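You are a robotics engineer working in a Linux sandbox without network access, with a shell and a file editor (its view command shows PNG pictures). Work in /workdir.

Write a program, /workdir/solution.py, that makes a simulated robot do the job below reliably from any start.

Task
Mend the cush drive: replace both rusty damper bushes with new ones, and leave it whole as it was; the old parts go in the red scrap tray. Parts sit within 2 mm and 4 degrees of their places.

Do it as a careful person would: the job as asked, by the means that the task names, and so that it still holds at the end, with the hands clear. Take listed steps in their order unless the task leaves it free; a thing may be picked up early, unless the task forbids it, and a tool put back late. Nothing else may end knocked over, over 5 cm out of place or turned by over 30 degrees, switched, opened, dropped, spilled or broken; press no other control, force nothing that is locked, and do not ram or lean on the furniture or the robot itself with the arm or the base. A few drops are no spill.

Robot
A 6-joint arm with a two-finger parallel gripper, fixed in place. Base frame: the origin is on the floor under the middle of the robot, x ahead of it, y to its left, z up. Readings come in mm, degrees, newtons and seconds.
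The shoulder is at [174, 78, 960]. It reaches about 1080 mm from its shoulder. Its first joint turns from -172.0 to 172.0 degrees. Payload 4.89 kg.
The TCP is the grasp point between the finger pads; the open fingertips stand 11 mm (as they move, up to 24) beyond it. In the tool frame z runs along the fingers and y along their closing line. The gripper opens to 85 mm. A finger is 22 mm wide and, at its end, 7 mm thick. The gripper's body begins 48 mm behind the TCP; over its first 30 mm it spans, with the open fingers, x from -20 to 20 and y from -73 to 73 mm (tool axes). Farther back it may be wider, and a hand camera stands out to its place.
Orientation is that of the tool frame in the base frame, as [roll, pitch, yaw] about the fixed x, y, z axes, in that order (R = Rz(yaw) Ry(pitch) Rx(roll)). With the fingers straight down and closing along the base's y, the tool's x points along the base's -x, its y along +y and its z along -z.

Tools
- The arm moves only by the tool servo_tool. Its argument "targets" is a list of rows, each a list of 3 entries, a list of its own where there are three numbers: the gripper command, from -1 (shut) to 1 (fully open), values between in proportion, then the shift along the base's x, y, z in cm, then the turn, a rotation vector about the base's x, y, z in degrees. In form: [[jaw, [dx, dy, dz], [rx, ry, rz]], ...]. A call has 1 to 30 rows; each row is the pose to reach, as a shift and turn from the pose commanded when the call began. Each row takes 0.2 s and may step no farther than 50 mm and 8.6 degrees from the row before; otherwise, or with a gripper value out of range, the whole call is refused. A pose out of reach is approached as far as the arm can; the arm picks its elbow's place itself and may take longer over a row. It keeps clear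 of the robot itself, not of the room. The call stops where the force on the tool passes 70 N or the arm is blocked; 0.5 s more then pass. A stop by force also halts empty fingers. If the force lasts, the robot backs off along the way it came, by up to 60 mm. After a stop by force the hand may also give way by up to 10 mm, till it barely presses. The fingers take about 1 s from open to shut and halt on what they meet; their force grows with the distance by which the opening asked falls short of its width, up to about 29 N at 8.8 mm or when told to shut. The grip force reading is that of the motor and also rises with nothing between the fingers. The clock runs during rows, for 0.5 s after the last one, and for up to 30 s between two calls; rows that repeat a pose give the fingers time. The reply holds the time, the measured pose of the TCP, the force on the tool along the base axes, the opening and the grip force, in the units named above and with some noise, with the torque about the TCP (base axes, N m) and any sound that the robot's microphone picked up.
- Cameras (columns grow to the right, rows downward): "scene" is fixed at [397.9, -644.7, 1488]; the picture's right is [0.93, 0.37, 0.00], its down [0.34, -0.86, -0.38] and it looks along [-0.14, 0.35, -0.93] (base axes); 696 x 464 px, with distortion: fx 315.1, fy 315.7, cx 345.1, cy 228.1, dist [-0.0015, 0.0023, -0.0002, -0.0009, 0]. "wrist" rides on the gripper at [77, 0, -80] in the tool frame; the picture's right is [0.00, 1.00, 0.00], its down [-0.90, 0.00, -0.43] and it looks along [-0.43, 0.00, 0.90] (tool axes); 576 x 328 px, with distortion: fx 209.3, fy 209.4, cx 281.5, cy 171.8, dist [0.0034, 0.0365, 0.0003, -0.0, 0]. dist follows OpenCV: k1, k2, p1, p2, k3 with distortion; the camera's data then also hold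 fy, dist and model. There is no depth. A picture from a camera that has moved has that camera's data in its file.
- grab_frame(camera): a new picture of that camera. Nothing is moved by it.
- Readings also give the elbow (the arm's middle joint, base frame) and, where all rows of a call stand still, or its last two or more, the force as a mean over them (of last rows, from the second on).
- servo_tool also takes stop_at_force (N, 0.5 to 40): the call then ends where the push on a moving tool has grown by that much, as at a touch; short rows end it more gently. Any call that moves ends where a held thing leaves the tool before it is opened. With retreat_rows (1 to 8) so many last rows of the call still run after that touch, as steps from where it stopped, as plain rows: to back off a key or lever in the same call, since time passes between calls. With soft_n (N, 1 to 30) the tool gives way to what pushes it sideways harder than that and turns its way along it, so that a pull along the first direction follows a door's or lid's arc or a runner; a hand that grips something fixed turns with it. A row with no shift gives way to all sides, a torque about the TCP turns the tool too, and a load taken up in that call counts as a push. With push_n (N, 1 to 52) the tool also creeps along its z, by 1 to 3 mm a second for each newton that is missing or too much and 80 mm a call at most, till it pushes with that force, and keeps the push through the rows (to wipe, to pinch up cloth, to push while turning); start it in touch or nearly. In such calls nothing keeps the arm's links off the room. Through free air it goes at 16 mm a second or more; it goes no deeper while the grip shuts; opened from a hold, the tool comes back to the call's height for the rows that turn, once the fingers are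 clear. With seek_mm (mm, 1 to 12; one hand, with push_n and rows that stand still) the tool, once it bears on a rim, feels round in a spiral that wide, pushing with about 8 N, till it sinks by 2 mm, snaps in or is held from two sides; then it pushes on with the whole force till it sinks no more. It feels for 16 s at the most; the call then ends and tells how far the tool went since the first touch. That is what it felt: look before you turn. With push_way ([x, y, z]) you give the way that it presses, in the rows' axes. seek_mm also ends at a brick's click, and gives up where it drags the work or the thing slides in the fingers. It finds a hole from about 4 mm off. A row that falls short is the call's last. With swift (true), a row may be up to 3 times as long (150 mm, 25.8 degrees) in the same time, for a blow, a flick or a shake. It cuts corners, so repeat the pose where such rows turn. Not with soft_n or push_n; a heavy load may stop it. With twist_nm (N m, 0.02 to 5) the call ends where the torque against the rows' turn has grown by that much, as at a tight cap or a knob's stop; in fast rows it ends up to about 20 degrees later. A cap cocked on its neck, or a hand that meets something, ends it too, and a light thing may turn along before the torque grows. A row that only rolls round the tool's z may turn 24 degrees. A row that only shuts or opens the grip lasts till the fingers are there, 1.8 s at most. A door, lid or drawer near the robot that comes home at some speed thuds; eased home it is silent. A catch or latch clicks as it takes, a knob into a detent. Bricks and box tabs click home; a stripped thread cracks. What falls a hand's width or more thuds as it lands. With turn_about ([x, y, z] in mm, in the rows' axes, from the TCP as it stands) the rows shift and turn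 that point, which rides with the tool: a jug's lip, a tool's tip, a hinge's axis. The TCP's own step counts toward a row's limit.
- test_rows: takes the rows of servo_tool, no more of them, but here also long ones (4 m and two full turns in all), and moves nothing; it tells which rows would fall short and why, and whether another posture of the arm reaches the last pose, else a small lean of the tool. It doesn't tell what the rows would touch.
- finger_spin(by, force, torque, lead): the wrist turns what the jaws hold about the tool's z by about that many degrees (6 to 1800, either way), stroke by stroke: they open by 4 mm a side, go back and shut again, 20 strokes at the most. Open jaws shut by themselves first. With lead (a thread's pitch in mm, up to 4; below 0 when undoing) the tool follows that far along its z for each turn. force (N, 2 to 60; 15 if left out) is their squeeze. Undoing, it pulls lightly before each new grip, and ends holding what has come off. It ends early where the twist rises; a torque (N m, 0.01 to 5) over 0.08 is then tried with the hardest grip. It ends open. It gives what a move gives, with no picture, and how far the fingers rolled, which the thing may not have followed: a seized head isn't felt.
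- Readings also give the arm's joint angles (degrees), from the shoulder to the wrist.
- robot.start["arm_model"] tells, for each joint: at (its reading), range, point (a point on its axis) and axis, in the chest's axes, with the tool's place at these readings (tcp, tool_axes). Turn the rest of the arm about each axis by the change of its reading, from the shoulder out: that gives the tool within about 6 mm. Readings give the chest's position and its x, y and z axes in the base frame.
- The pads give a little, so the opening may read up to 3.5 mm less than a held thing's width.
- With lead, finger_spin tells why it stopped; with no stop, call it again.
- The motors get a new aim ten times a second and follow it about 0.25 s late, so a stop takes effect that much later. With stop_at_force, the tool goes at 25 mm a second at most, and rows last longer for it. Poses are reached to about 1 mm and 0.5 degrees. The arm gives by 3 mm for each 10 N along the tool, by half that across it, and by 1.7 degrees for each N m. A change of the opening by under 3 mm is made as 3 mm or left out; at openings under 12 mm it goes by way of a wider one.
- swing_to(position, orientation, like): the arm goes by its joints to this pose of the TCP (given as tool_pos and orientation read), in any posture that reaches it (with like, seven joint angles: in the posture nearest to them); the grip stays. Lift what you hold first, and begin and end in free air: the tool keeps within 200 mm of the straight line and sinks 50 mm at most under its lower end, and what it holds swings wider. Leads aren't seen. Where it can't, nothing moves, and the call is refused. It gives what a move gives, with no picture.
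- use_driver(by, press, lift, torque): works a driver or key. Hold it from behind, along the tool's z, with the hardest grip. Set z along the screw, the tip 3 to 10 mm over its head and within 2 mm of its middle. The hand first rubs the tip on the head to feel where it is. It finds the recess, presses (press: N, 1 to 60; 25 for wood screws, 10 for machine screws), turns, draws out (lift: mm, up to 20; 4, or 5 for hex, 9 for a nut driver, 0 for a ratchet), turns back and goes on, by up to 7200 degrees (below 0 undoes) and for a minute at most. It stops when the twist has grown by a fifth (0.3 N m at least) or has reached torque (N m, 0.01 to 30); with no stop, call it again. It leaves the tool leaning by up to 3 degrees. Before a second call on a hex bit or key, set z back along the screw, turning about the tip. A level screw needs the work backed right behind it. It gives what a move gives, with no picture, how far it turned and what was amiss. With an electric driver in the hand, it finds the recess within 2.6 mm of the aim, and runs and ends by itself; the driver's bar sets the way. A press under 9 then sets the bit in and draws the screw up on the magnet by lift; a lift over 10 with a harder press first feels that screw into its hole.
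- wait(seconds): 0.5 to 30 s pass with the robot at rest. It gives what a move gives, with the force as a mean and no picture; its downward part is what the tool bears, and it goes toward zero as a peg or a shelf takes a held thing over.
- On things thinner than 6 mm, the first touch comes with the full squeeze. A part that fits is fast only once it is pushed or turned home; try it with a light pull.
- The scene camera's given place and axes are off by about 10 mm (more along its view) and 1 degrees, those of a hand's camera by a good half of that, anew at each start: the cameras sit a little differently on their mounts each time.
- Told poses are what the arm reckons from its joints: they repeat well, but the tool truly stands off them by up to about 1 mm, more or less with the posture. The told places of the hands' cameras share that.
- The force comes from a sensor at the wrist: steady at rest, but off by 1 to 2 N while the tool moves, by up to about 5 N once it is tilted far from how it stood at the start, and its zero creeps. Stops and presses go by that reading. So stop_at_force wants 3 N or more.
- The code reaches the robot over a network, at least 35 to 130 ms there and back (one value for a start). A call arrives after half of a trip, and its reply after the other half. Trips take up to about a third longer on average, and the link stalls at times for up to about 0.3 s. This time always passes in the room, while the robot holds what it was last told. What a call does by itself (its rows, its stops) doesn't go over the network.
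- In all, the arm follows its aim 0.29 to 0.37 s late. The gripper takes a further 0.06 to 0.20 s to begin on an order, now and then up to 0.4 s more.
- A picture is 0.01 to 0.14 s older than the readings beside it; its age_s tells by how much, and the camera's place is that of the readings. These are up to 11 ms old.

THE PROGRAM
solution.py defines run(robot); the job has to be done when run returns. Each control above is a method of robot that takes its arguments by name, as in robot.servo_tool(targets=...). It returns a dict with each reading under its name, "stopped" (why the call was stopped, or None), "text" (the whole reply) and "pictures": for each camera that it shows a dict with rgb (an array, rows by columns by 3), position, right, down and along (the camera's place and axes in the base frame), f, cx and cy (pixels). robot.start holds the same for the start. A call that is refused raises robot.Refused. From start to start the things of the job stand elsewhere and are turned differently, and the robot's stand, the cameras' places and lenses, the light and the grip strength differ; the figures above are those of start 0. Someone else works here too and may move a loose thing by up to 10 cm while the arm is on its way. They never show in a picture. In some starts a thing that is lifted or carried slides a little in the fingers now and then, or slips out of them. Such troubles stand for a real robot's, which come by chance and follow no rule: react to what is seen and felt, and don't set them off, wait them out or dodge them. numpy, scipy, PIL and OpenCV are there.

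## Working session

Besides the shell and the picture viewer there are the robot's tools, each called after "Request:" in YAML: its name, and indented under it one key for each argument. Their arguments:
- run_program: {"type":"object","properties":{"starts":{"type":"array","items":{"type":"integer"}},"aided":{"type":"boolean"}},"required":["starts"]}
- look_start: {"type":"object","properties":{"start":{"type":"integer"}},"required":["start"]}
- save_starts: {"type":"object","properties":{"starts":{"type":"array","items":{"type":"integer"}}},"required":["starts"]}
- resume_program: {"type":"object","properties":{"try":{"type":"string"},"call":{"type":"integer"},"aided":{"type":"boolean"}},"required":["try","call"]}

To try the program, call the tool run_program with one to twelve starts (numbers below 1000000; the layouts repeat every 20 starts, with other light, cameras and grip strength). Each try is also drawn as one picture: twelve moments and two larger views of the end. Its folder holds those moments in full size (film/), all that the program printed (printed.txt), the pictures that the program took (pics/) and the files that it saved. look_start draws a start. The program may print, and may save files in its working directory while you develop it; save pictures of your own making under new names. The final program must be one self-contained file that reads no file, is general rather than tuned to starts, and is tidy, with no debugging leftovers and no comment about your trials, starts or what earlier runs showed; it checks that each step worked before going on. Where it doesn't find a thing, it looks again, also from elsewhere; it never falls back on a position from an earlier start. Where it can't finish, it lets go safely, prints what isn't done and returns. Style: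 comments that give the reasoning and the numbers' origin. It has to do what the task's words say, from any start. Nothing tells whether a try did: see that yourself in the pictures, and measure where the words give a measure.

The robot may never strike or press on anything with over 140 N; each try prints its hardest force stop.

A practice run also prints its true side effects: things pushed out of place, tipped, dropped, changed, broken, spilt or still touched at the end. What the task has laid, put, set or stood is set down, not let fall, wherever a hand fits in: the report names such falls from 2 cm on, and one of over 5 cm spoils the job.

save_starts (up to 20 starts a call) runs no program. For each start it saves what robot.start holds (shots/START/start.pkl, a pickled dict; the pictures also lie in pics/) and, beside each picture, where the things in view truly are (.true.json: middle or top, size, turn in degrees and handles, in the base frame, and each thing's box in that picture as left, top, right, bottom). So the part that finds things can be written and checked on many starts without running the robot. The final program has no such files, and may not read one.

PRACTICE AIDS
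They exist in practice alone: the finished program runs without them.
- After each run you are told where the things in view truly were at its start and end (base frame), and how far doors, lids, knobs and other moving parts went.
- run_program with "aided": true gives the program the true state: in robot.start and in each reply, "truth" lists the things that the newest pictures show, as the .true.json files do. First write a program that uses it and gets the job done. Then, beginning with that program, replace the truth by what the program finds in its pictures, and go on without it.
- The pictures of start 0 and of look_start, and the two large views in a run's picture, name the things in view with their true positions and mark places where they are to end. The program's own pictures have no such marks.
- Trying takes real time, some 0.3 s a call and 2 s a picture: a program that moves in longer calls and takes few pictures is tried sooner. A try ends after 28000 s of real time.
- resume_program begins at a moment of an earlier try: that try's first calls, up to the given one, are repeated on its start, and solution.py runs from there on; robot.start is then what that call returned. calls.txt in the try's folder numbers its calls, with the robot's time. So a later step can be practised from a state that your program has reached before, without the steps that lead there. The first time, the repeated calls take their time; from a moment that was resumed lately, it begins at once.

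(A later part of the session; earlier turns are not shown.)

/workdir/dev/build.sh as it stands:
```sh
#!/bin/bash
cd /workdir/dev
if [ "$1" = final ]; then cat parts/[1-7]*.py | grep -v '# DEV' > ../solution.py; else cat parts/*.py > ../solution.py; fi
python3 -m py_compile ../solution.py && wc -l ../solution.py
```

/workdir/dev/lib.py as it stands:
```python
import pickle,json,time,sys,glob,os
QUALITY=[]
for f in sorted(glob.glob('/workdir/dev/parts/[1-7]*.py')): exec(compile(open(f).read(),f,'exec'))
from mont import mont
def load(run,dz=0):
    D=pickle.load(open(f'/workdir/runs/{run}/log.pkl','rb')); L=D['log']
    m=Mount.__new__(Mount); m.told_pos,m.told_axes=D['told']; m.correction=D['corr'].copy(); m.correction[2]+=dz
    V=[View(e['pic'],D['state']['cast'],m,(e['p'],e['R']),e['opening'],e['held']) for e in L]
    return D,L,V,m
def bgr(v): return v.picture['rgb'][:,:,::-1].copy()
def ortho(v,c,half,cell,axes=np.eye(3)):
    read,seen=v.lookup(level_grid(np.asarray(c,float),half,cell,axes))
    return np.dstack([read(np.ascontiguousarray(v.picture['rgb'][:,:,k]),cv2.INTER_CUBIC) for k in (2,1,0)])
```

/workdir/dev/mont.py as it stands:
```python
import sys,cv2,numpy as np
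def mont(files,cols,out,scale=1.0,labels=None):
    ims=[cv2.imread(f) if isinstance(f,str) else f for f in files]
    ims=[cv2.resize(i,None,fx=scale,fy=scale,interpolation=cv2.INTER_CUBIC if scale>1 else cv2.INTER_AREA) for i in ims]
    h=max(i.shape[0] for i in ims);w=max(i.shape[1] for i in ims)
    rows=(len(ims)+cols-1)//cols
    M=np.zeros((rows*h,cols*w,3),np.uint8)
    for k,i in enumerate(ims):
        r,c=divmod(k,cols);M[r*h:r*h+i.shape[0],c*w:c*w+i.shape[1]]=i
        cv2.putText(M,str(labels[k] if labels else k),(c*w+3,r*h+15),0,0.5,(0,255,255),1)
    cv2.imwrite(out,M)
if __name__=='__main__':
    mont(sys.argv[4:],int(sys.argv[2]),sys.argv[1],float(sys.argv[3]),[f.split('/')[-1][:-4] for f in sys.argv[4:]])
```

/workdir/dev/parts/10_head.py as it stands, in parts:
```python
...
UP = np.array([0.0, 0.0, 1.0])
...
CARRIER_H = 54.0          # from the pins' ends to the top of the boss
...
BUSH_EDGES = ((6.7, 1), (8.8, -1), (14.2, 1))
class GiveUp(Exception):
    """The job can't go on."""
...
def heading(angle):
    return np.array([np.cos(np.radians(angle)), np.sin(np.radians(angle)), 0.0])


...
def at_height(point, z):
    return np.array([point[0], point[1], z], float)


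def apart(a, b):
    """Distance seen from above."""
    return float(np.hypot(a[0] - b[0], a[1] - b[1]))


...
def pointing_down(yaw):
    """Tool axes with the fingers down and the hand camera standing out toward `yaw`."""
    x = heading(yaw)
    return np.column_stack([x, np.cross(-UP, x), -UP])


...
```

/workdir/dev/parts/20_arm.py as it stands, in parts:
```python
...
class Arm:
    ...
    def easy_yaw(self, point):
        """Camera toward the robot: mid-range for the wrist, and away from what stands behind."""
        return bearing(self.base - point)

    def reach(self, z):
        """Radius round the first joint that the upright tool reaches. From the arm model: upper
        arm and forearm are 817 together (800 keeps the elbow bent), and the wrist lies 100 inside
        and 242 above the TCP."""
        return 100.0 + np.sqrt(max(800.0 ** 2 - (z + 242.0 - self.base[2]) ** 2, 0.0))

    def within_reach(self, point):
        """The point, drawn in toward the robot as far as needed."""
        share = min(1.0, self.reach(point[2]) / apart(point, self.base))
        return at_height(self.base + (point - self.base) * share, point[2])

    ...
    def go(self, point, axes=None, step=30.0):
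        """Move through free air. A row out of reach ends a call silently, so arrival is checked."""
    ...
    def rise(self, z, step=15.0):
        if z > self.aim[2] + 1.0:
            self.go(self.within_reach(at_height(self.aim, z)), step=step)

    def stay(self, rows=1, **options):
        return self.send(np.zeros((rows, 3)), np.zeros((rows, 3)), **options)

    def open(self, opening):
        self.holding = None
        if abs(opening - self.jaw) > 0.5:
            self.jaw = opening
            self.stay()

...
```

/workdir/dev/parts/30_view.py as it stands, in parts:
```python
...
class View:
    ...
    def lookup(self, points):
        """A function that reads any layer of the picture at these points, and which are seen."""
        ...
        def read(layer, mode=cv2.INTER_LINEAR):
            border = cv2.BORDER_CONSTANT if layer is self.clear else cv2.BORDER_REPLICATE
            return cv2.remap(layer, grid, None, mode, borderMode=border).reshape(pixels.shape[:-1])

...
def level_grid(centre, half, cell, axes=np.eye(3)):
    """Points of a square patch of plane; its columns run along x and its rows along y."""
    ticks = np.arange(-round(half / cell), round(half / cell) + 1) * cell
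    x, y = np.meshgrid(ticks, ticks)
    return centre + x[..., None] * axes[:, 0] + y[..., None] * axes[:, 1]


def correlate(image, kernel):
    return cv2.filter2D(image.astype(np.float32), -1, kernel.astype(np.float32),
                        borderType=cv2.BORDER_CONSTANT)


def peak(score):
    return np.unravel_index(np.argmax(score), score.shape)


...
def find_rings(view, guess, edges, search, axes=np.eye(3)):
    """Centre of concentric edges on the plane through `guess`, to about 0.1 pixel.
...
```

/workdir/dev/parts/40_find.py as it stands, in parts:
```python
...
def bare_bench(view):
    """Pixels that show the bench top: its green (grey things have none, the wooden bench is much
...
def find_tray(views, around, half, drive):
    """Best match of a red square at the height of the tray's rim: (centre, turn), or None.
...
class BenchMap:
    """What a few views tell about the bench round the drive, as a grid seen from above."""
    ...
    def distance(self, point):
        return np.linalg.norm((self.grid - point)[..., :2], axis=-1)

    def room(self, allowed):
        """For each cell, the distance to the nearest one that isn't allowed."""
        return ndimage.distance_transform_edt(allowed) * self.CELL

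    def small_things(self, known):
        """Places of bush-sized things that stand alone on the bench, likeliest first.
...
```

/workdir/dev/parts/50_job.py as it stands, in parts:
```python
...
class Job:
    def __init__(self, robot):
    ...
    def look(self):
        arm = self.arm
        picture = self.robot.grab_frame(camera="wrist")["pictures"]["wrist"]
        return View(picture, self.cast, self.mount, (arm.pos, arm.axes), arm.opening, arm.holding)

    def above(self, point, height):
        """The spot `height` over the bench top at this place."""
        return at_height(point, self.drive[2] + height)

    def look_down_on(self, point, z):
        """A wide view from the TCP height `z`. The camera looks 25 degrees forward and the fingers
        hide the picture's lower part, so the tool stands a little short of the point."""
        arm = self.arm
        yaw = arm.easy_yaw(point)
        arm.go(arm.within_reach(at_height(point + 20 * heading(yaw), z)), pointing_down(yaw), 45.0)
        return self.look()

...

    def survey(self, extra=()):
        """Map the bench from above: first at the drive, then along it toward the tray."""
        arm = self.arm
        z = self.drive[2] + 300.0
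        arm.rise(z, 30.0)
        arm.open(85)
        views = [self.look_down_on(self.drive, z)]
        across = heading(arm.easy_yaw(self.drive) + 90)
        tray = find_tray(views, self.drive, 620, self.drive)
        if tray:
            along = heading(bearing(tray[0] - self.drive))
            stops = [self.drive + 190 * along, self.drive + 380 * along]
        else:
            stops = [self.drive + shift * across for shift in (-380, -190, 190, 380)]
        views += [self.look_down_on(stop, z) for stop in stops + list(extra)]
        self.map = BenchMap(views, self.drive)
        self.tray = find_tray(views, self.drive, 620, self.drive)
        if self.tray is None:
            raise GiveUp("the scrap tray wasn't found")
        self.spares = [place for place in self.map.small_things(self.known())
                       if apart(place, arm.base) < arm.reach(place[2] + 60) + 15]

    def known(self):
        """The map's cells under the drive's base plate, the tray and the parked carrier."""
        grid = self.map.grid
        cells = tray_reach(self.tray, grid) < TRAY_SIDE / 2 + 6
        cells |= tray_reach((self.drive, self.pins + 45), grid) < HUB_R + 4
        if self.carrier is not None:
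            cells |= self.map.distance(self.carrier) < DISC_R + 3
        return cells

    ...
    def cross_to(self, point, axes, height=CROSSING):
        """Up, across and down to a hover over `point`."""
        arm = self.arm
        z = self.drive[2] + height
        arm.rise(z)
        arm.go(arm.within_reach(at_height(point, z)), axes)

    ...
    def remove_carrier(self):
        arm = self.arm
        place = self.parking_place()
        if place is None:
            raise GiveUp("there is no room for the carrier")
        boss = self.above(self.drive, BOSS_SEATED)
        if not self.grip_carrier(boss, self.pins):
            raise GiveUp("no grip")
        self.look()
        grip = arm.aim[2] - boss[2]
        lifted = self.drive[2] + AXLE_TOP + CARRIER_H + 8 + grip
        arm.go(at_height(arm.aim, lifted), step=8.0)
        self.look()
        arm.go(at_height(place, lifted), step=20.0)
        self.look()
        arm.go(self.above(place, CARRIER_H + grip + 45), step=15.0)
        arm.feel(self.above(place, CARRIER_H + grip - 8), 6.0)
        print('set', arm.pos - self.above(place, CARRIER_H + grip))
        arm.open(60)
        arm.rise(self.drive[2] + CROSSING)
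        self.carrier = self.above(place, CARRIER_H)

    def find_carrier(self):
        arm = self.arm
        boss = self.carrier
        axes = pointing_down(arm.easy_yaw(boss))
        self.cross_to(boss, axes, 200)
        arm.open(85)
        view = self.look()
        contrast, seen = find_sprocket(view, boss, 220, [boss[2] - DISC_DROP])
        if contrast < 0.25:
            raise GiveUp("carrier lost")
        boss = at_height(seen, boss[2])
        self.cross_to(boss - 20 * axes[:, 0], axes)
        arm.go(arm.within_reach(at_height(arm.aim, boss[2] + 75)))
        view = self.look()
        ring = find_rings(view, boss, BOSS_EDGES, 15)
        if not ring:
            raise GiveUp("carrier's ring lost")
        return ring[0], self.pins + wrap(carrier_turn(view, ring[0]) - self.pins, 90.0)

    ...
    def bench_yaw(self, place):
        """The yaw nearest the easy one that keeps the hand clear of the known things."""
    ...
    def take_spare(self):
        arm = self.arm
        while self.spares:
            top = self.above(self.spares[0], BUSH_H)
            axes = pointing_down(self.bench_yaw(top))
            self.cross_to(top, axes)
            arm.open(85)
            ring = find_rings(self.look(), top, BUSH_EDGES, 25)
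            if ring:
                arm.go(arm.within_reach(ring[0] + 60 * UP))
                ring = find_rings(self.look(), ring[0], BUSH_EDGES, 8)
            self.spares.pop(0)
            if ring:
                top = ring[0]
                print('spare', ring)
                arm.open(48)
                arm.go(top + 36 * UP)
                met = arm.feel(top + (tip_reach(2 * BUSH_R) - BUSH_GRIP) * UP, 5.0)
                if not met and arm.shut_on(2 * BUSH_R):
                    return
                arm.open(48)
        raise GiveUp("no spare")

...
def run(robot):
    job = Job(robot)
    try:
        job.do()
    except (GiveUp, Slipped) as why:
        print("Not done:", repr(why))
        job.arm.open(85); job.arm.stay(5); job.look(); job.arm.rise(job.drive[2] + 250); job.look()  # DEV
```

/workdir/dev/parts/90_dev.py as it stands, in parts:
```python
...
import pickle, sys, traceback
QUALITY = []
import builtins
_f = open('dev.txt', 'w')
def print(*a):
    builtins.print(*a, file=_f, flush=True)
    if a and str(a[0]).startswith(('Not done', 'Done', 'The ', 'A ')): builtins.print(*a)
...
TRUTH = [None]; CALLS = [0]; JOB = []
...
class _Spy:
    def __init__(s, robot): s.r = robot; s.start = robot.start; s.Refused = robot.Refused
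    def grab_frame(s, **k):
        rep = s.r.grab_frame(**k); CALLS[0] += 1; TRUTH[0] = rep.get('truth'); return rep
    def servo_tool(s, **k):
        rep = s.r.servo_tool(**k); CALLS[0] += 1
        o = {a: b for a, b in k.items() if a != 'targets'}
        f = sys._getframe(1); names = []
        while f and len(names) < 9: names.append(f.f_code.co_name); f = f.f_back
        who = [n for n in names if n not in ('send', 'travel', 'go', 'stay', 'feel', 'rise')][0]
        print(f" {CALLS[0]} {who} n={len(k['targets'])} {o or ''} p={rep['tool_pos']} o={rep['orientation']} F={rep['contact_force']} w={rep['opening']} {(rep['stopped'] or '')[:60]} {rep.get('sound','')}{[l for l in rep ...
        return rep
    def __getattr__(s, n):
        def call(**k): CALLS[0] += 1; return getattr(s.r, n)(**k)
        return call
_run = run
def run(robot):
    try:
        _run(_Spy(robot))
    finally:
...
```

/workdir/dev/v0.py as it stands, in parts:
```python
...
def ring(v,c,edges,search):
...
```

View /workdir/dev/a.png

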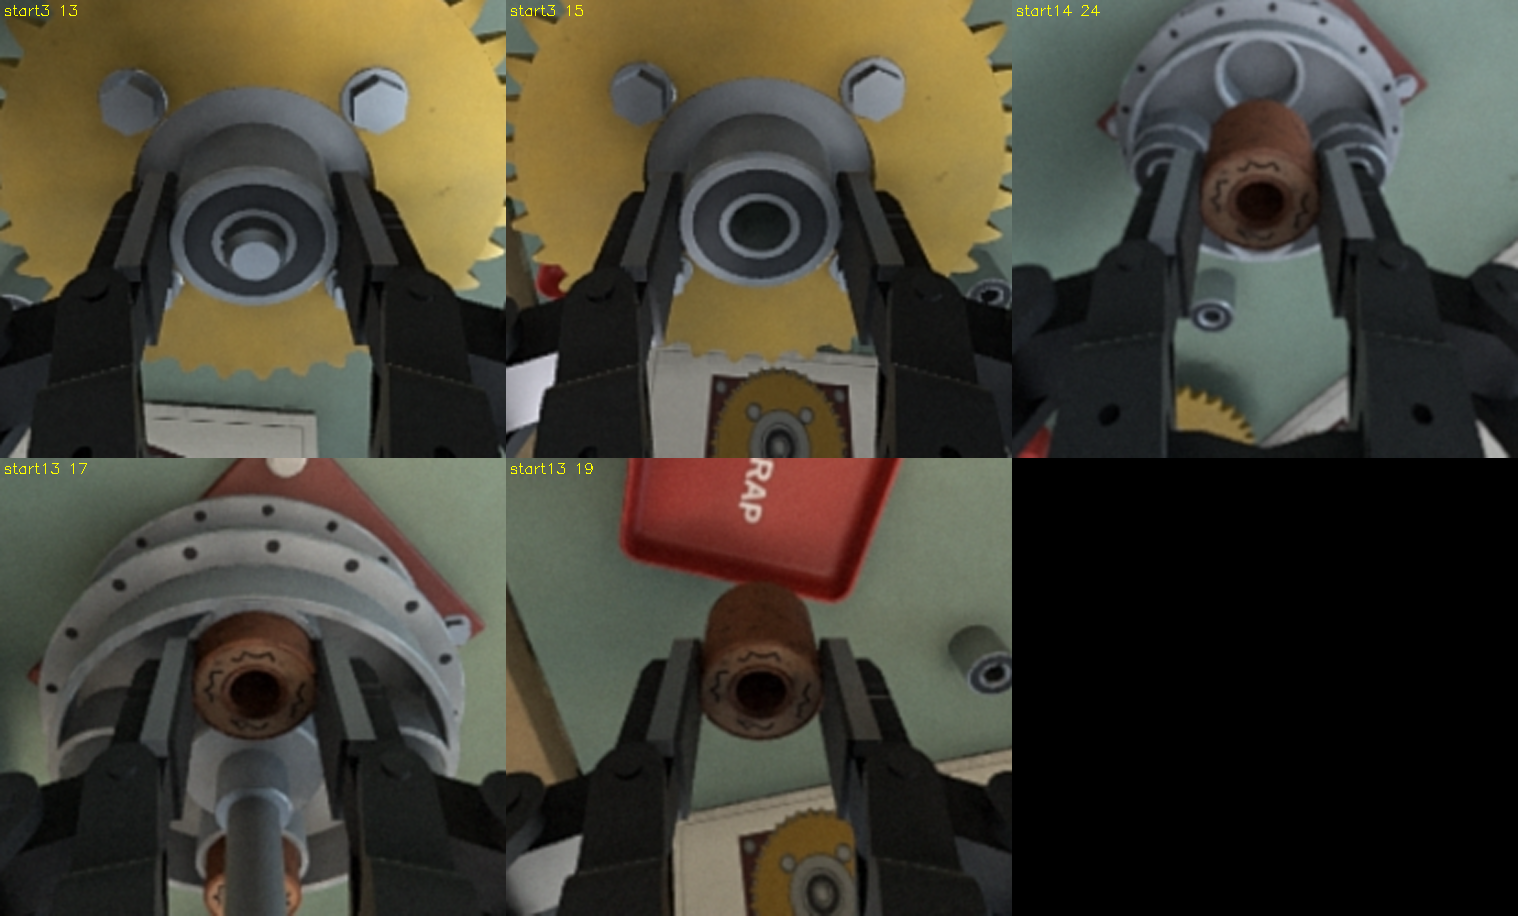

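```bash
cd /workdir
python3 - <<'E'
p='dev/parts/50_job.py'; s=open(p).read()
old=s[s.index("    def survey(self"):s.index("    def known(self")]
new='''    def survey(self):
        """Map the bench from above, going on to wherever most of it is still far from a view."""
        arm = self.arm
        z = self.drive[2] + 300.0
        arm.rise(z, 30.0)
        arm.open(85)
        views, stops = [], [self.drive]
        disc = np.linalg.norm(level_grid(np.zeros(3), 150, BenchMap.CELL), axis=-1) < 150
        while len(views) < min(len(stops), 7):
            views.append(self.look_down_on(stops[-1], z))
            bench = self.map = BenchMap(views, self.drive)
            wanted = ((bench.room(~(bench.free & bench.top)) < 20) & (bench.distance(self.drive) < 540)
                      & (bench.distance(arm.base) < arm.reach(self.drive[2] + 60)))
            for stop in stops:
                wanted &= bench.distance(stop) > 150
            gain = correlate(wanted, disc / disc.sum()) * wanted
            if gain.max() > 0.15:
                stops.append(bench.grid[peak(gain)])
        print('stops', (np.array(stops) - self.drive).round()[:, :2].tolist())  # DEV
        self.tray = find_tray(views, self.drive, 620, self.drive)
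        if self.tray is None:
            raise GiveUp("the scrap tray wasn't found")
        self.spares = [place for place in self.map.small_things(self.known())
                       if apart(place, arm.base) < arm.reach(place[2] + 60) + 15]

'''
s=s.replace(old,new)
s=s.replace("at_height(point + 20 * heading(yaw), z)","at_height(point + 40 * heading(yaw), z)")
s=s.replace("ring = find_rings(self.look(), top, BUSH_EDGES, 25)\n","view = self.look()\n            ring = find_rings(view, top, BUSH_EDGES, 25) or find_rings(view, top, BUSH_EDGES, 140)\n")
s=s.replace('''                arm.go(arm.within_reach(ring[0] + 60 * UP))
''','''                self.cross_to(ring[0], pointing_down(self.bench_yaw(ring[0])))
                arm.go(arm.within_reach(ring[0] + 60 * UP))
''')
s=s.replace("AXLE_TOP + CARRIER_H + 8 + grip","AXLE_TOP + CARRIER_H + 14 + grip")
s=s.replace('''        job.arm.open(85); job.arm.stay(5); job.look(); job.arm.rise(job.drive[2] + 250); job.look()  # DEV
''','''        aftermath(job)  # DEV
''')
open(p,'w').write(s)

p='dev/parts/90_dev.py'; s=open(p).read()
s=s.replace('''    def servo_tool(s, **k):
        rep = s.r.servo_tool(**k); CALLS[0] += 1
''','''    def servo_tool(s, **k):
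        drop = False
        if DROP and JOB and JOB[0].arm.holding and not s.dropped:
            arm = JOB[0].arm
            if not s.was: s.carry += 1; s.rows = 0
            rows = k['targets']; last = np.array(rows[-1][1]) * 10
            kind = 'across' if np.hypot(*last[:2]) > 40 else 'up' if last[2] > 20 else 'down' if last[2] < -20 else ''
            if s.carry == s.plan[0] and kind == s.plan[1]:
                n = int(s.plan[2] * len(rows)); jaw = (arm.holding + 9) / 42.5 - 1
                k = dict(targets=rows[:n] + [[jaw] + r[1:] for r in rows[n:n + 3]]); drop = s.dropped = True
                print('DROP', s.plan)
        s.was = bool(JOB and JOB[0].arm.holding)
        rep = s.r.servo_tool(**k); CALLS[0] += 1
        if drop: rep = dict(rep, stopped='the held thing left the tool; the commanded pose is now the measured one'); JOB[0].arm.jaw = JOB[0].arm.holding + 9
''')
s=s.replace('''    def __init__(s, robot): s.r = robot; s.start = robot.start; s.Refused = robot.Refused
''','''    def __init__(s, robot):
        s.r = robot; s.start = robot.start; s.Refused = robot.Refused
        s.dropped = s.was = False; s.carry = -1
        rng = np.random.default_rng(int(abs(np.sum(robot.start['pictures']['wrist']['position']) * 1000 + robot.start['pictures']['wrist']['f'] * 100)) + SEED)
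        if DROP: s.plan = (rng.choice(DROP[0]), rng.choice(DROP[1]), rng.uniform(*DROP[2]))
''')
s=s.replace("QUALITY = []\n","QUALITY = []\nDROP = ((0, 5), ('across',), (0.0, 0.8))\nSEED = 0\n",1)
s+='''def aftermath(job):
    arm = job.arm; arm.holding = None
    if job.drive is None: return
    arm.open(85); arm.stay(5); at = arm.aim.copy(); arm.rise(job.drive[2] + 290)
    v = job.look_down_on(at, job.drive[2] + 290)
    for t in TRUTH[0] or []:
        if 'bush' in t['name'] or 'carrier' in t['name']:
            d = np.array(t['centre']) - job.drive
            if not (t['tilt'] < 3 and (abs(d[2] - 67) < 2 or abs(d[2] - 19) < 2)): builtins.print(t['name'], d.round(), 'r', np.hypot(*d[:2]).round(), 'tilt', t['tilt'])
    easy = arm.easy_yaw(at)
    for spin in (-70, 70, 0):
        axes = pointing_down(easy + spin)
        arm.go(arm.within_reach(job.above(at, 215)), axes); job.look()
'''
open(p,'w').write(s)
E
dev/build.sh
```

```text
1027 ../solution.py
```

Request:
run_program:
  starts: [20,28,29,24,27,21,23,25,26,31,32,35]
  aided: true

```text
start 20: the program ran to its end; ended at 90 s after 62 calls; force stops 0; side effects: none; picture: runs/012_start20/film.png
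truly, at the start (base frame, mm): damper bush middle [167.0, -772.0, 755.0], turned 7.0 degrees; damper bush middle [90.0, -671.0, 755.0], turned -130.0 degrees; damper bush middle [281.0, -655.0, 807.0], turned -180.0 degrees; sprocket carrier middle [310.0, -685.0, 829.0], turned -180.0 degrees; rusty damper bush middle [281.0, -715.0, 807.0], turned -180.0 degrees; cush scrap top [-20.0, -795.0, 744.0], turned -19.0 degrees; red scrap tray middle [-20.0, -795.0, 753.0], turned -19.0 degrees; cush drive leaflet middle [157.0, -1021.0, 873.0], turned 175.0 degrees
truly, at the end (base frame, mm): damper bush middle [167.0, -772.0, 755.0], turned 7.0 degrees; damper bush middle [340.0, -715.0, 807.0], turned -180.0 degrees; damper bush middle [90.0, -671.0, 755.0], turned -130.0 degrees; damper bush middle [281.0, -655.0, 807.0], turned -180.0 degrees; sprocket carrier middle [-1.0, -599.0, 767.0], turned -180.0 degrees; rusty damper bush middle [281.0, -715.0, 807.0], turned -180.0 degrees; rusty damper bush middle [340.0, -655.0, 807.0], turned -180.0 degrees; cush scrap top [-20.0, -795.0, 744.0], turned -19.0 degrees; red scrap tray middle [-20.0, -795.0, 753.0], turned -19.0 degrees
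Not done: GiveUp("the arm didn't get to [ -14. -595.  933.] (out of reach)")
damper bush [-143.  -87.   15.] r 168.0 tilt 0
damper bush [-220.   14.   15.] r 221.0 tilt 0
sprocket carrier [-311.   86.   27.] r 323.0 tilt 0

start 28: the program ran to its end; ended at 267 s after 160 calls; force stops 0; side effects: none; picture: runs/012_start28/film.png
truly, at the start (base frame, mm): damper bush middle [346.0, -611.0, 755.0], turned 117.0 degrees; damper bush middle [238.0, -565.0, 755.0], turned 154.0 degrees; sprocket carrier middle [510.0, -585.0, 829.0], turned -180.0 degrees; cush scrap top [130.0, -600.0, 744.0], turned -1.0 degrees
truly, at the end (base frame, mm): damper bush middle [481.0, -615.0, 807.0], turned 62.0 degrees; damper bush middle [540.0, -614.0, 807.0], turned -180.0 degrees; damper bush middle [540.0, -555.0, 807.0], turned 167.0 degrees; damper bush middle [481.0, -555.0, 807.0], turned -180.0 degrees; sprocket carrier middle [359.0, -516.0, 767.0], turned -161.0 degrees; rusty damper bush middle [125.0, -573.0, 759.0], turned -126.0 degrees; rusty damper bush middle [132.0, -621.0, 759.0], turned -129.0 degrees; cush scrap top [130.0, -600.0, 744.0], turned -1.0 degrees; cush drive leaflet middle [385.0, -859.0, 873.0], turned -175.0 degrees; steel plate middle [718.0, -518.0, 750.0], turned -159.0 degrees; red scrap tray middle [130.0, -600.0, 753.0], turned -1.0 degrees; pressure plate middle [718.0, -662.0, 760.0], turned -170.0 degrees; plate rest middle [788.0, -590.0, 744.0], turned -180.0 degrees
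Not done: Slipped()
sprocket carrier [-151.   69.   27.] r 166.0 tilt 0

start 29: the program ran to its end; ended at 211 s after 134 calls; force stops 0; side effects: none; picture: runs/012_start29/film.png
truly, at the start (base frame, mm): damper bush middle [793.0, 16.0, 755.0], turned 118.0 degrees; damper bush middle [830.0, -202.0, 755.0], turned -159.0 degrees; damper bush middle [605.0, 180.0, 807.0], turned -90.0 degrees; sprocket carrier middle [635.0, 210.0, 829.0], turned -90.0 degrees; cush scrap top [595.0, 36.0, 744.0], turned 94.0 degrees; red scrap tray middle [595.0, 36.0, 753.0], turned 94.0 degrees
truly, at the end (base frame, mm): damper bush middle [606.0, 239.0, 807.0], turned 71.0 degrees; damper bush middle [665.0, 239.0, 807.0], turned -90.0 degrees; damper bush middle [830.0, -202.0, 755.0], turned -159.0 degrees; damper bush middle [605.0, 180.0, 807.0], turned -90.0 degrees; sprocket carrier middle [719.0, -111.0, 767.0], turned -90.0 degrees; rusty damper bush middle [617.0, 38.0, 759.0], turned -41.0 degrees; cush scrap top [595.0, 36.0, 744.0], turned 94.0 degrees; steel plate middle [568.0, 418.0, 750.0], turned -69.0 degrees; plate rest middle [640.0, 488.0, 744.0], turned -90.0 degrees; steel plate middle [568.0, 558.0, 750.0], turned -83.0 degrees; pressure plate middle [712.0, 418.0, 760.0], turned -80.0 degrees; steel plate middle [712.0, 558.0, 750.0], turned -55.0 degrees; parts board middle [565.0, 688.0, 749.0], turned -90.0 degrees; red scrap tray middle [595.0, 36.0, 753.0], turned 94.0 degrees
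Not done: GiveUp('no spare')
damper bush [ 195. -412.   14.] r 456.0 tilt 0
sprocket carrier [  84. -321.   26.] r 332.0 tilt 0

start 24: the program ran to its end; ended at 265 s after 162 calls; force stops 0; side effects: none; picture: runs/012_start24/film.png
truly, at the start (base frame, mm): damper bush middle [822.0, 99.0, 755.0], turned -138.0 degrees; damper bush middle [795.0, -1.0, 755.0], turned 49.0 degrees; sprocket carrier middle [685.0, 210.0, 829.0], turned -90.0 degrees; cush scrap top [651.0, -49.0, 744.0], turned 147.0 degrees; steel plate middle [618.0, 418.0, 750.0], turned -69.0 degrees
truly, at the end (base frame, mm): damper bush middle [656.0, 240.0, 807.0], turned 170.0 degrees; damper bush middle [715.0, 240.0, 807.0], turned -90.0 degrees; damper bush middle [715.0, 180.0, 807.0], turned 5.0 degrees; damper bush middle [655.0, 180.0, 807.0], turned -90.0 degrees; sprocket carrier middle [706.0, 92.0, 779.0], turned -84.0 degrees; rusty damper bush middle [672.0, -54.0, 759.0], turned -50.0 degrees; rusty damper bush middle [624.0, -51.0, 759.0], turned -49.0 degrees; cush scrap top [649.0, -51.0, 744.0], turned 148.0 degrees; red scrap tray middle [649.0, -51.0, 753.0], turned 148.0 degrees; cush drive leaflet middle [973.0, 71.0, 873.0], turned -89.0 degrees; pressure plate middle [762.0, 418.0, 760.0], turned -80.0 degrees; steel plate middle [618.0, 418.0, 750.0], turned -69.0 degrees; plate rest middle [690.0, 488.0, 744.0], turned -90.0 degrees
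Not done: Slipped()
sprocket carrier [  21. -118.   39.] r 120.0 tilt 26

start 27: the program ran to its end; ended at 247 s after 160 calls; force stops 0; side effects: none; picture: runs/012_start27/film.png
truly, at the start (base frame, mm): damper bush middle [818.0, 59.0, 755.0], turned 95.0 degrees; damper bush middle [648.0, 160.0, 755.0], turned 66.0 degrees; sprocket carrier middle [735.0, 310.0, 829.0], turned -90.0 degrees; cush scrap top [768.0, -58.0, 744.0], turned -92.0 degrees
truly, at the end (base frame, mm): damper bush middle [706.0, 339.0, 807.0], turned 91.0 degrees; damper bush middle [765.0, 339.0, 807.0], turned -90.0 degrees; damper bush middle [765.0, 280.0, 807.0], turned 21.0 degrees; damper bush middle [705.0, 280.0, 807.0], turned -90.0 degrees; sprocket carrier middle [867.0, 65.0, 767.0], turned 166.0 degrees; rusty damper bush middle [789.0, -63.0, 759.0], turned -51.0 degrees; rusty damper bush middle [741.0, -59.0, 759.0], turned -50.0 degrees; cush scrap top [767.0, -61.0, 744.0], turned -94.0 degrees; pressure plate middle [812.0, 518.0, 760.0], turned -80.0 degrees; steel plate middle [668.0, 518.0, 750.0], turned -69.0 degrees; cush drive leaflet middle [1032.0, 117.0, 873.0], turned -91.0 degrees; plate rest middle [740.0, 588.0, 744.0], turned -90.0 degrees; red scrap tray middle [767.0, -61.0, 753.0], turned -94.0 degrees; steel plate middle [668.0, 658.0, 750.0], turned -83.0 degrees; steel plate middle [812.0, 658.0, 750.0], turned -55.0 degrees
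Not done: Slipped()
sprocket carrier [ 132. -245.   27.] r 278.0 tilt 180

start 21: the program ran to its end; ended at 89 s after 58 calls; force stops 0; side effects: none; picture: runs/012_start21/film.png
truly, at the start (base frame, mm): damper bush middle [684.0, 86.0, 755.0], turned 179.0 degrees; damper bush middle [550.0, -45.0, 755.0], turned -29.0 degrees; sprocket carrier middle [535.0, 310.0, 829.0], turned -90.0 degrees; cush scrap top [539.0, 129.0, 744.0], turned 63.0 degrees; red scrap tray middle [539.0, 129.0, 753.0], turned 63.0 degrees
truly, at the end (base frame, mm): damper bush middle [684.0, 86.0, 755.0], turned 179.0 degrees; damper bush middle [550.0, -45.0, 755.0], turned -29.0 degrees; sprocket carrier middle [535.0, 310.0, 829.0], turned -90.0 degrees; cush scrap top [539.0, 129.0, 744.0], turned 63.0 degrees; red scrap tray middle [539.0, 129.0, 753.0], turned 63.0 degrees; pressure plate middle [612.0, 518.0, 760.0], turned -80.0 degrees; steel plate middle [468.0, 518.0, 750.0], turned -69.0 degrees; cush drive leaflet middle [844.0, 206.0, 873.0], turned -87.0 degrees; plate rest middle [540.0, 588.0, 744.0], turned -90.0 degrees; steel plate middle [468.0, 658.0, 750.0], turned -83.0 degrees; steel plate middle [612.0, 658.0, 750.0], turned -55.0 degrees
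Not done: Slipped()
damper bush [ 149. -224.   15.] r 269.0 tilt 0
damper bush [  15. -355.   15.] r 355.0 tilt 0
sprocket carrier [ 0.  0. 89.] r 0.0 tilt 0

start 23: the program ran to its end; ended at 87 s after 60 calls; force stops 0; side effects: none; picture: runs/012_start23/film.png
truly, at the start (base frame, mm): damper bush middle [705.0, 85.0, 755.0], turned -52.0 degrees; damper bush middle [545.0, 41.0, 755.0], turned 102.0 degrees; sprocket carrier middle [585.0, 210.0, 829.0], turned -90.0 degrees; cush scrap top [669.0, -156.0, 744.0], turned -112.0 degrees
truly, at the end (base frame, mm): damper bush middle [705.0, 85.0, 755.0], turned -52.0 degrees; damper bush middle [615.0, 239.0, 807.0], turned -90.0 degrees; damper bush middle [545.0, 41.0, 755.0], turned 102.0 degrees; damper bush middle [555.0, 180.0, 807.0], turned -90.0 degrees; sprocket carrier middle [500.0, 137.0, 782.0], turned -45.0 degrees; rusty damper bush middle [615.0, 180.0, 807.0], turned -90.0 degrees; rusty damper bush middle [555.0, 239.0, 807.0], turned -90.0 degrees; cush scrap top [669.0, -156.0, 744.0], turned -112.0 degrees; red scrap tray middle [669.0, -156.0, 753.0], turned -112.0 degrees; cush drive leaflet middle [898.0, 33.0, 873.0], turned -96.0 degrees; steel plate middle [518.0, 418.0, 750.0], turned -69.0 degrees; pressure plate middle [662.0, 418.0, 760.0], turned -80.0 degrees; plate rest middle [590.0, 488.0, 744.0], turned -90.0 degrees
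Not done: Slipped()
damper bush [ 120. -125.   15.] r 173.0 tilt 0
damper bush [ -40. -169.   15.] r 174.0 tilt 0
sprocket carrier [-85. -73.  42.] r 112.0 tilt 35

start 25: the program ran to its end; ended at 96 s after 59 calls; force stops 0; side effects: none; picture: runs/012_start25/film.png
truly, at the start (base frame, mm): damper bush middle [362.0, 664.0, 755.0], turned -18.0 degrees; damper bush middle [440.0, 559.0, 755.0], turned 132.0 degrees; damper bush middle [230.0, 626.0, 807.0], turned -45.0 degrees; sprocket carrier middle [230.0, 668.0, 829.0], turned -45.0 degrees; cush scrap top [288.0, 498.0, 744.0], turned -84.0 degrees; red scrap tray middle [288.0, 498.0, 753.0], turned -84.0 degrees
truly, at the end (base frame, mm): damper bush middle [362.0, 664.0, 755.0], turned -18.0 degrees; damper bush middle [440.0, 559.0, 755.0], turned 132.0 degrees; sprocket carrier middle [230.0, 668.0, 829.0], turned -45.0 degrees; cush scrap top [288.0, 498.0, 744.0], turned -84.0 degrees; red scrap tray middle [288.0, 498.0, 753.0], turned -84.0 degrees; pressure plate middle [137.0, 870.0, 760.0], turned -35.0 degrees; steel plate middle [35.0, 768.0, 750.0], turned -24.0 degrees; plate rest middle [37.0, 868.0, 744.0], turned -45.0 degrees; cush drive leaflet middle [542.0, 785.0, 873.0], turned -59.0 degrees; steel plate middle [-64.0, 867.0, 750.0], turned -38.0 degrees; steel plate middle [38.0, 969.0, 750.0], turned -10.0 degrees
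Not done: Slipped()
damper bush [132.  -5.  15.] r 132.0 tilt 0
damper bush [ 210. -110.   15.] r 237.0 tilt 0
sprocket carrier [ 0. -1. 89.] r 1.0 tilt 0

start 26: the program ran to its end; ended at 256 s after 159 calls; force stops 0; side effects: none; picture: runs/012_start26/film.png
truly, at the start (base frame, mm): damper bush middle [283.0, 500.0, 755.0], turned -175.0 degrees; damper bush middle [639.0, 526.0, 755.0], turned 54.0 degrees; sprocket carrier middle [195.0, 633.0, 829.0], turned -45.0 degrees; cush scrap top [471.0, 424.0, 744.0], turned -46.0 degrees; red scrap tray middle [471.0, 424.0, 753.0], turned -46.0 degrees
truly, at the end (base frame, mm): damper bush middle [236.0, 633.0, 807.0], turned 104.0 degrees; damper bush middle [194.0, 675.0, 807.0], turned -45.0 degrees; damper bush middle [153.0, 633.0, 807.0], turned 12.0 degrees; damper bush middle [194.0, 591.0, 807.0], turned -45.0 degrees; sprocket carrier middle [349.0, 548.0, 767.0], turned -46.0 degrees; rusty damper bush middle [487.0, 440.0, 759.0], turned 1.0 degrees; rusty damper bush middle [454.0, 405.0, 759.0], turned 3.0 degrees; cush scrap top [471.0, 424.0, 744.0], turned -46.0 degrees; cush drive leaflet middle [465.0, 796.0, 873.0], turned -34.0 degrees; red scrap tray middle [471.0, 424.0, 753.0], turned -46.0 degrees; pressure plate middle [102.0, 834.0, 760.0], turned -35.0 degrees
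Not done: GiveUp('no grip')
sprocket carrier [155. -85.  27.] r 177.0 tilt 0

start 31: the program ran to its end; ended at 258 s after 163 calls; force stops 0; side effects: none; picture: runs/012_start31/film.png
truly, at the start (base frame, mm): damper bush middle [561.0, -402.0, 755.0], turned 148.0 degrees; damper bush middle [379.0, -568.0, 755.0], turned -97.0 degrees; sprocket carrier middle [597.0, -230.0, 829.0], turned -135.0 degrees; cush scrap top [405.0, -347.0, 744.0], turned -53.0 degrees; steel plate middle [697.0, -35.0, 750.0], turned -114.0 degrees; pressure plate middle [799.0, -137.0, 760.0], turned -125.0 degrees; red scrap tray middle [405.0, -347.0, 753.0], turned -53.0 degrees; plate rest middle [798.0, -37.0, 744.0], turned -135.0 degrees; steel plate middle [796.0, 64.0, 750.0], turned -128.0 degrees
truly, at the end (base frame, mm): damper bush middle [598.0, -188.0, 807.0], turned 97.0 degrees; damper bush middle [640.0, -230.0, 807.0], turned -135.0 degrees; damper bush middle [597.0, -272.0, 807.0], turned -141.0 degrees; damper bush middle [556.0, -230.0, 807.0], turned -135.0 degrees; sprocket carrier middle [530.0, -419.0, 767.0], turned -100.0 degrees; rusty damper bush middle [389.0, -332.0, 759.0], turned -93.0 degrees; rusty damper bush middle [422.0, -366.0, 759.0], turned -90.0 degrees; cush scrap top [405.0, -347.0, 744.0], turned -53.0 degrees; red scrap tray middle [405.0, -347.0, 753.0], turned -53.0 degrees; cush drive leaflet middle [644.0, -571.0, 873.0], turned -131.0 degrees; pressure plate middle [799.0, -137.0, 760.0], turned -125.0 degrees; steel plate middle [697.0, -35.0, 750.0], turned -114.0 degrees; plate rest middle [798.0, -37.0, 744.0], turned -135.0 degrees
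Not done: Slipped()
sprocket carrier [ -67. -189.   27.] r 201.0 tilt 0

start 32: the program ran to its end; ended at 247 s after 162 calls; force stops 0; side effects: none; picture: runs/012_start32/film.png
truly, at the start (base frame, mm): damper bush middle [576.0, 398.0, 755.0], turned 139.0 degrees; damper bush middle [492.0, 395.0, 755.0], turned -80.0 degrees; sprocket carrier middle [300.0, 527.0, 829.0], turned -45.0 degrees; cush scrap top [537.0, 262.0, 744.0], turned -45.0 degrees; red scrap tray middle [537.0, 262.0, 753.0], turned -45.0 degrees
truly, at the end (base frame, mm): damper bush middle [259.0, 527.0, 807.0], turned 101.0 degrees; damper bush middle [300.0, 569.0, 807.0], turned -45.0 degrees; damper bush middle [342.0, 527.0, 807.0], turned -123.0 degrees; damper bush middle [300.0, 485.0, 807.0], turned -45.0 degrees; sprocket carrier middle [367.0, 385.0, 767.0], turned -60.0 degrees; rusty damper bush middle [555.0, 272.0, 759.0], turned -16.0 degrees; rusty damper bush middle [514.0, 250.0, 759.0], turned -18.0 degrees; cush scrap top [537.0, 262.0, 744.0], turned -45.0 degrees; steel plate middle [106.0, 627.0, 750.0], turned -24.0 degrees; pressure plate middle [208.0, 728.0, 760.0], turned -35.0 degrees; red scrap tray middle [537.0, 262.0, 753.0], turned -45.0 degrees; plate rest middle [107.0, 727.0, 744.0], turned -45.0 degrees; cush drive leaflet middle [693.0, 613.0, 873.0], turned -34.0 degrees
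Not done: Slipped()
sprocket carrier [  66. -142.   27.] r 157.0 tilt 0

start 35: the program ran to its end; ended at 248 s after 163 calls; force stops 0; side effects: none; picture: runs/012_start35/film.png
truly, at the start (base frame, mm): damper bush middle [639.0, -77.0, 755.0], turned 114.0 degrees; damper bush middle [645.0, 47.0, 755.0], turned -138.0 degrees; sprocket carrier middle [535.0, 210.0, 829.0], turned -90.0 degrees; cush scrap top [498.0, -4.0, 744.0], turned 121.0 degrees; red scrap tray middle [498.0, -4.0, 753.0], turned 121.0 degrees; cush drive leaflet middle [878.0, 46.0, 873.0], turned -97.0 degrees
truly, at the end (base frame, mm): damper bush middle [506.0, 240.0, 807.0], turned 62.0 degrees; damper bush middle [565.0, 240.0, 807.0], turned -90.0 degrees; damper bush middle [565.0, 180.0, 807.0], turned 172.0 degrees; damper bush middle [505.0, 180.0, 807.0], turned -90.0 degrees; sprocket carrier middle [530.0, -68.0, 770.0], turned -95.0 degrees; rusty damper bush middle [518.0, 4.0, 759.0], turned -47.0 degrees; rusty damper bush middle [471.0, -5.0, 759.0], turned -45.0 degrees; cush scrap top [496.0, -2.0, 744.0], turned 123.0 degrees; red scrap tray middle [496.0, -2.0, 753.0], turned 123.0 degrees; cush drive leaflet middle [878.0, 46.0, 873.0], turned -97.0 degrees
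Not done: Slipped()
sprocket carrier [  -5. -278.   30.] r 278.0 tilt 4
```

```bash
cd /workdir; tail -22 runs/012_start20/dev.txt | head -12| cut -c1-250; echo; grep -n -A14 find_carrier runs/012_start26/dev.txt | tail -28 | cut -c1-220; echo;  grep -E "thing|^spare|stops" runs/012_start29/dev.txt | cut -c1-600; grep stops runs/012_*/dev.txt
```

```text
 43 open n=1  p=[310.3, -684.8, 914.0] o=[-179.8, 0.0, 90.1] F=[-0.3, -0.6, 0.5] w=55.1  
 44 grip_carrier n=1  p=[310.4, -684.9, 887.8] o=[-179.8, 0.0, 90.2] F=[0.5, -0.5, 0.3] w=55.1  
 45 grip_carrier n=12 {'stop_at_force': 5.0} p=[310.4, -684.9, 859.8] o=[-179.8, 0.0, 90.2] F=[0.9, -0.1, 0.4] w=55.1  
 46 shut_on n=1  p=[310.3, -684.9, 859.9] o=[-179.8, 0.0, 90.1] F=[0.8, -0.5, 0.7] w=42.0  
   q [('tray', 0.78), ('thing', [91.0, -670.0, 740.0], 0.99), ('thing', [166.0, -769.0, 740.0], 0.97), ('thing', [514.0, -649.0, 740.0], 0.6), ('thing', [643.0, -649.0, 740.0], 0.58), ('thing', [649.0, -787.0, 740.0], 0.58), ('thing', [637.0, -712.0,
[view 17 remove_carrier call 47]
 48 remove_carrier n=10  p=[310.6, -684.7, 933.5] o=[-179.8, 0.0, 90.1] F=[0.1, -0.6, -5.6] w=42.0  
[view 18 remove_carrier call 49]
 50 remove_carrier n=17  p=[0.2, -598.7, 933.4] o=[-179.8, 0.0, 90.1] F=[0.8, -0.7, -5.0] w=42.0  
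 51 remove_carrier n=1  p=[-1.0, -598.4, 933.6] o=[-179.8, 0.0, 90.1] F=[1.3, 0.0, -5.3] w=42.0  
Not done: GiveUp("the arm didn't get to [ -14. -595.  933.] (out of reach)")
 52 open n=1  p=[-0.2, -598.4, 933.8] o=[-179.8, 0.1, 90.1] F=[0.3, -0.2, 0.0] w=85.3  ['heard: thud']

196:[view 41 find_carrier call 138]
197- 139 cross_to n=2  p=[411.0, 617.7, 913.6] o=[179.9, 0.0, -119.6] F=[-0.5, 0.5, 0.5] w=84.8  
198: 140 find_carrier n=2  p=[411.1, 617.5, 868.9] o=[179.9, 0.0, -119.6] F=[0.1, 0.7, 0.3] w=84.8  
199:[view 42 find_carrier call 141]
200-carrier [400.40248589 599.75508107 793.64578758] -0.09973655493689587
201- 142 cross_to n=4  p=[411.1, 617.5, 913.7] o=[179.9, 0.1, -119.6] F=[-0.1, 0.6, -0.4] w=84.8  
202- 143 cross_to n=3  p=[400.8, 599.8, 914.1] o=[-179.8, 0.1, -135.3] F=[-0.1, 0.5, -0.1] w=84.8  
203- 144 open n=1  p=[400.8, 599.8, 914.2] o=[-179.8, 0.1, -135.3] F=[0.1, 0.2, 0.2] w=54.7  
204- 145 grip_carrier n=3  p=[400.5, 599.7, 825.9] o=[-179.8, 0.0, -135.3] F=[-0.2, 0.0, 0.3] w=54.7  
205- 146 grip_carrier n=12 {'stop_at_force': 5.0} p=[400.6, 599.8, 797.6] o=[-179.8, 0.1, -135.3] F=[-0.1, 0.4, 0.3] w=54.7  
206- 147 shut_on n=1  p=[400.4, 600.7, 799.6] o=[-180.0, 0.1, -135.3] F=[-0.2, 0.9, 5.0] w=0.0  
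207- 148 open n=1  p=[400.5, 600.5, 799.8] o=[-180.0, 0.1, -135.3] F=[0.1, 0.5, 0.2] w=60.5  
208-Not done: GiveUp('no grip')
209- 149 open n=1  p=[400.5, 600.5, 799.8] o=[-180.0, 0.1, -135.3] F=[0.1, 0.2, 0.0] w=85.1  
210- 150 aftermath n=5  p=[400.5, 600.5, 799.8] o=[-180.0, 0.1, -135.3] F=[0.0, 0.3, -0.4] w=85.1  
211- 151 aftermath n=16  p=[400.1, 599.9, 1027.9] o=[-180.0, 0.1, -135.3] F=[-0.1, 0.2, -0.2] w=85.1  
212- 152 look_down_on n=3  p=[380.9, 565.1, 1028.5] o=[-180.0, 0.2, -119.7] F=[0.0, 0.9, 0.1] w=85.1  
213-   q [(0.85, 1.0, [0.05])]

stops [[0.0, 0.0], [108.0, -294.0], [-54.0, 294.0], [156.0, 123.0], [-45.0, -342.0], [-168.0, -75.0], [156.0, -126.0], [204.0, -411.0]]
   q [('tray', 0.82), ('thing', [791.0, 18.0, 741.0], 0.96), ('thing', [743.0, 549.0, 741.0], 0.59), ('thing', [605.0, 408.0, 741.0], 0.55), ('thing', [602.0, 546.0, 741.0], 0.53), ('thing', [668.0, 543.0, 741.0], 0.53), ('thing', [530.0, 399.0, 741.0], 0.53)]
spare (array([793.41866427,  16.6540268 , 771.85447098]), np.float64(1.016523406844383))
runs/012_start20/dev.txt:stops [[0.0, 0.0], [-282.0, -42.0], [252.0, 96.0], [-336.0, 99.0], [-48.0, 144.0], [-132.0, -183.0], [-411.0, -123.0]]
runs/012_start21/dev.txt:stops [[0.0, 0.0], [117.0, -273.0], [-81.0, 288.0], [162.0, 168.0], [249.0, -399.0], [-15.0, -345.0], [-177.0, -132.0], [228.0, -21.0]]
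runs/012_start23/dev.txt:stops [[0.0, 0.0], [-60.0, 291.0], [33.0, -261.0], [186.0, 129.0], [-84.0, -357.0], [189.0, -366.0], [237.0, -75.0], [87.0, 393.0]]
runs/012_start24/dev.txt:stops [[0.0, 0.0], [-66.0, 291.0], [84.0, -306.0], [-93.0, -270.0], [135.0, 66.0], [-156.0, 18.0], [-51.0, -435.0], [150.0, -171.0]]
runs/012_start25/dev.txt:stops [[0.0, 0.0], [261.0, -129.0], [-243.0, 99.0], [231.0, -276.0], [102.0, 111.0], [426.0, -174.0], [-21.0, -192.0]]
runs/012_start26/dev.txt:stops [[0.0, 0.0], [267.0, -90.0], [-252.0, 114.0], [414.0, -123.0], [180.0, -237.0], [69.0, 135.0], [-87.0, -135.0], [264.0, -363.0]]
runs/012_start27/dev.txt:stops [[0.0, 0.0], [72.0, -264.0], [-105.0, 231.0], [-60.0, -336.0], [-150.0, -66.0], [126.0, -411.0]]
runs/012_start28/dev.txt:stops [[0.0, 0.0], [-252.0, -87.0], [183.0, 111.0], [-234.0, 114.0], [-411.0, -165.0], [-414.0, 54.0]]
runs/012_start29/dev.txt:stops [[0.0, 0.0], [108.0, -294.0], [-54.0, 294.0], [156.0, 123.0], [-45.0, -342.0], [-168.0, -75.0], [156.0, -126.0], [204.0, -411.0]]
runs/012_start31/dev.txt:stops [[0.0, 0.0], [171.0, 249.0], [-168.0, -261.0], [216.0, -42.0], [-300.0, -180.0], [-135.0, 66.0], [321.0, 216.0], [87.0, -186.0]]
runs/012_start32/dev.txt:stops [[0.0, 0.0], [-246.0, 171.0], [279.0, -99.0], [69.0, 198.0], [54.0, -213.0], [255.0, -327.0], [-198.0, 324.0], [417.0, -159.0]]
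runs/012_start35/dev.txt:stops [[0.0, 0.0], [-66.0, 294.0], [114.0, -306.0], [216.0, 135.0], [99.0, 396.0], [156.0, -123.0], [-63.0, -333.0], [-141.0, -54.0]]
```

```bash
cd /workdir && cp solution.py /tmp/keep.py && cat > solution.py <<'E'
import numpy as np
def run(robot):
    s=robot.start
    print(s['tool_pos'],s['joint angles'],s.get('elbow'))
    r=robot.test_rows(targets=[[-1,[-1.4,0.3,0],[0,0,0]],[-1,[-5,0,0],[0,0,0]],[-1,[-10,0,0],[0,0,0]]]); print(r['text'])
    r=robot.test_rows(targets=[[-1,[-3,-10,0],[0,0,0]],[-1,[-5,-20,0],[0,0,0]],[-1,[-10,-20,0],[0,0,0]],[-1,[-20,-20,0],[0,0,0]]]); print(r['text'])
    r=robot.test_rows(targets=[[-1,[0,0,-10],[0,0,0]],[-1,[-1.4,0.3,-10],[0,0,0]],[-1,[-5,0,-10],[0,0,0]]]); print(r['text'])
    print([k for k in r])
    r=robot.servo_tool(targets=[[-1,[-1.4,0.3,0],[0,0,0]]]); print(r['text'])
E
python3 - <<'E'
import pickle
s=pickle.load(open('/workdir/shots/0/start.pkl','rb')); print(s['arm_model'])
E
cat > dev/t8.py <<'E'
import sys; sys.path.insert(0,'/workdir/dev')
from lib import *
D,L,V,m=load('012_start29'); S=D['state']; drive=S['drive']
last=max(i for i,e in enumerate(L) if e['tag']=='measure_drive')
vs=[v for i,(v,e) in enumerate(zip(V,L)) if e['tag']=='look_down_on' and last<i<last+9]
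ims=[];c=np.array([830,-202,768.])
for v in vs:
    ims.append(ortho(v,c,100,1.0))
for v in vs:
    read,seen=v.lookup(level_grid(c,100,1.0)); ims.append(cv2.cvtColor((read(bare_bench(v))*200*seen+55*seen).astype(np.uint8),cv2.COLOR_GRAY2BGR))
mont(ims,len(vs),'/workdir/dev/a.png',1.0)
E
python3 dev/t8.py
```

```text
{'at': [-55.76, -7.0, 0.0, 95.45, 88.47, 90.02, -55.78], 'range': [[-170.0, 170.0], [-95.0, 112.0], [0.0, 0.0], [2.0, 164.0], [-66.0, 273.0], [-170.0, 170.0], [-175.0, 175.0]], 'point': [[60.0, 0.0, 0.0], [174.1, 77.6, 0.0], [174.1, 77.6, 0.0], [36.6, 46.8, 421.8], [257.1, -277.2, 432.4], [362.1, -205.8, 432.4], [418.3, -288.5, 332.4]], 'axis': [[0.0, 0.0, 1.0], [0.8267, 0.5626, 0.0], [0.0, 0.0, 0.0], [0.8267, 0.5626, 0.0], [-0.8267, -0.5626, 0.0], [-0.5626, 0.8267, -0.0003], [-0.0002, -0.0005, -1.0]], 'slides': [False, False, False, False, False, False, False], 'tcp': [418.3, -288.5, 190.4], 'tool_axes': [[-1.0, -0.0003, 0.0002], [-0.0003, 1.0, -0.0005], [-0.0002, -0.0005, -1.0]]}
```

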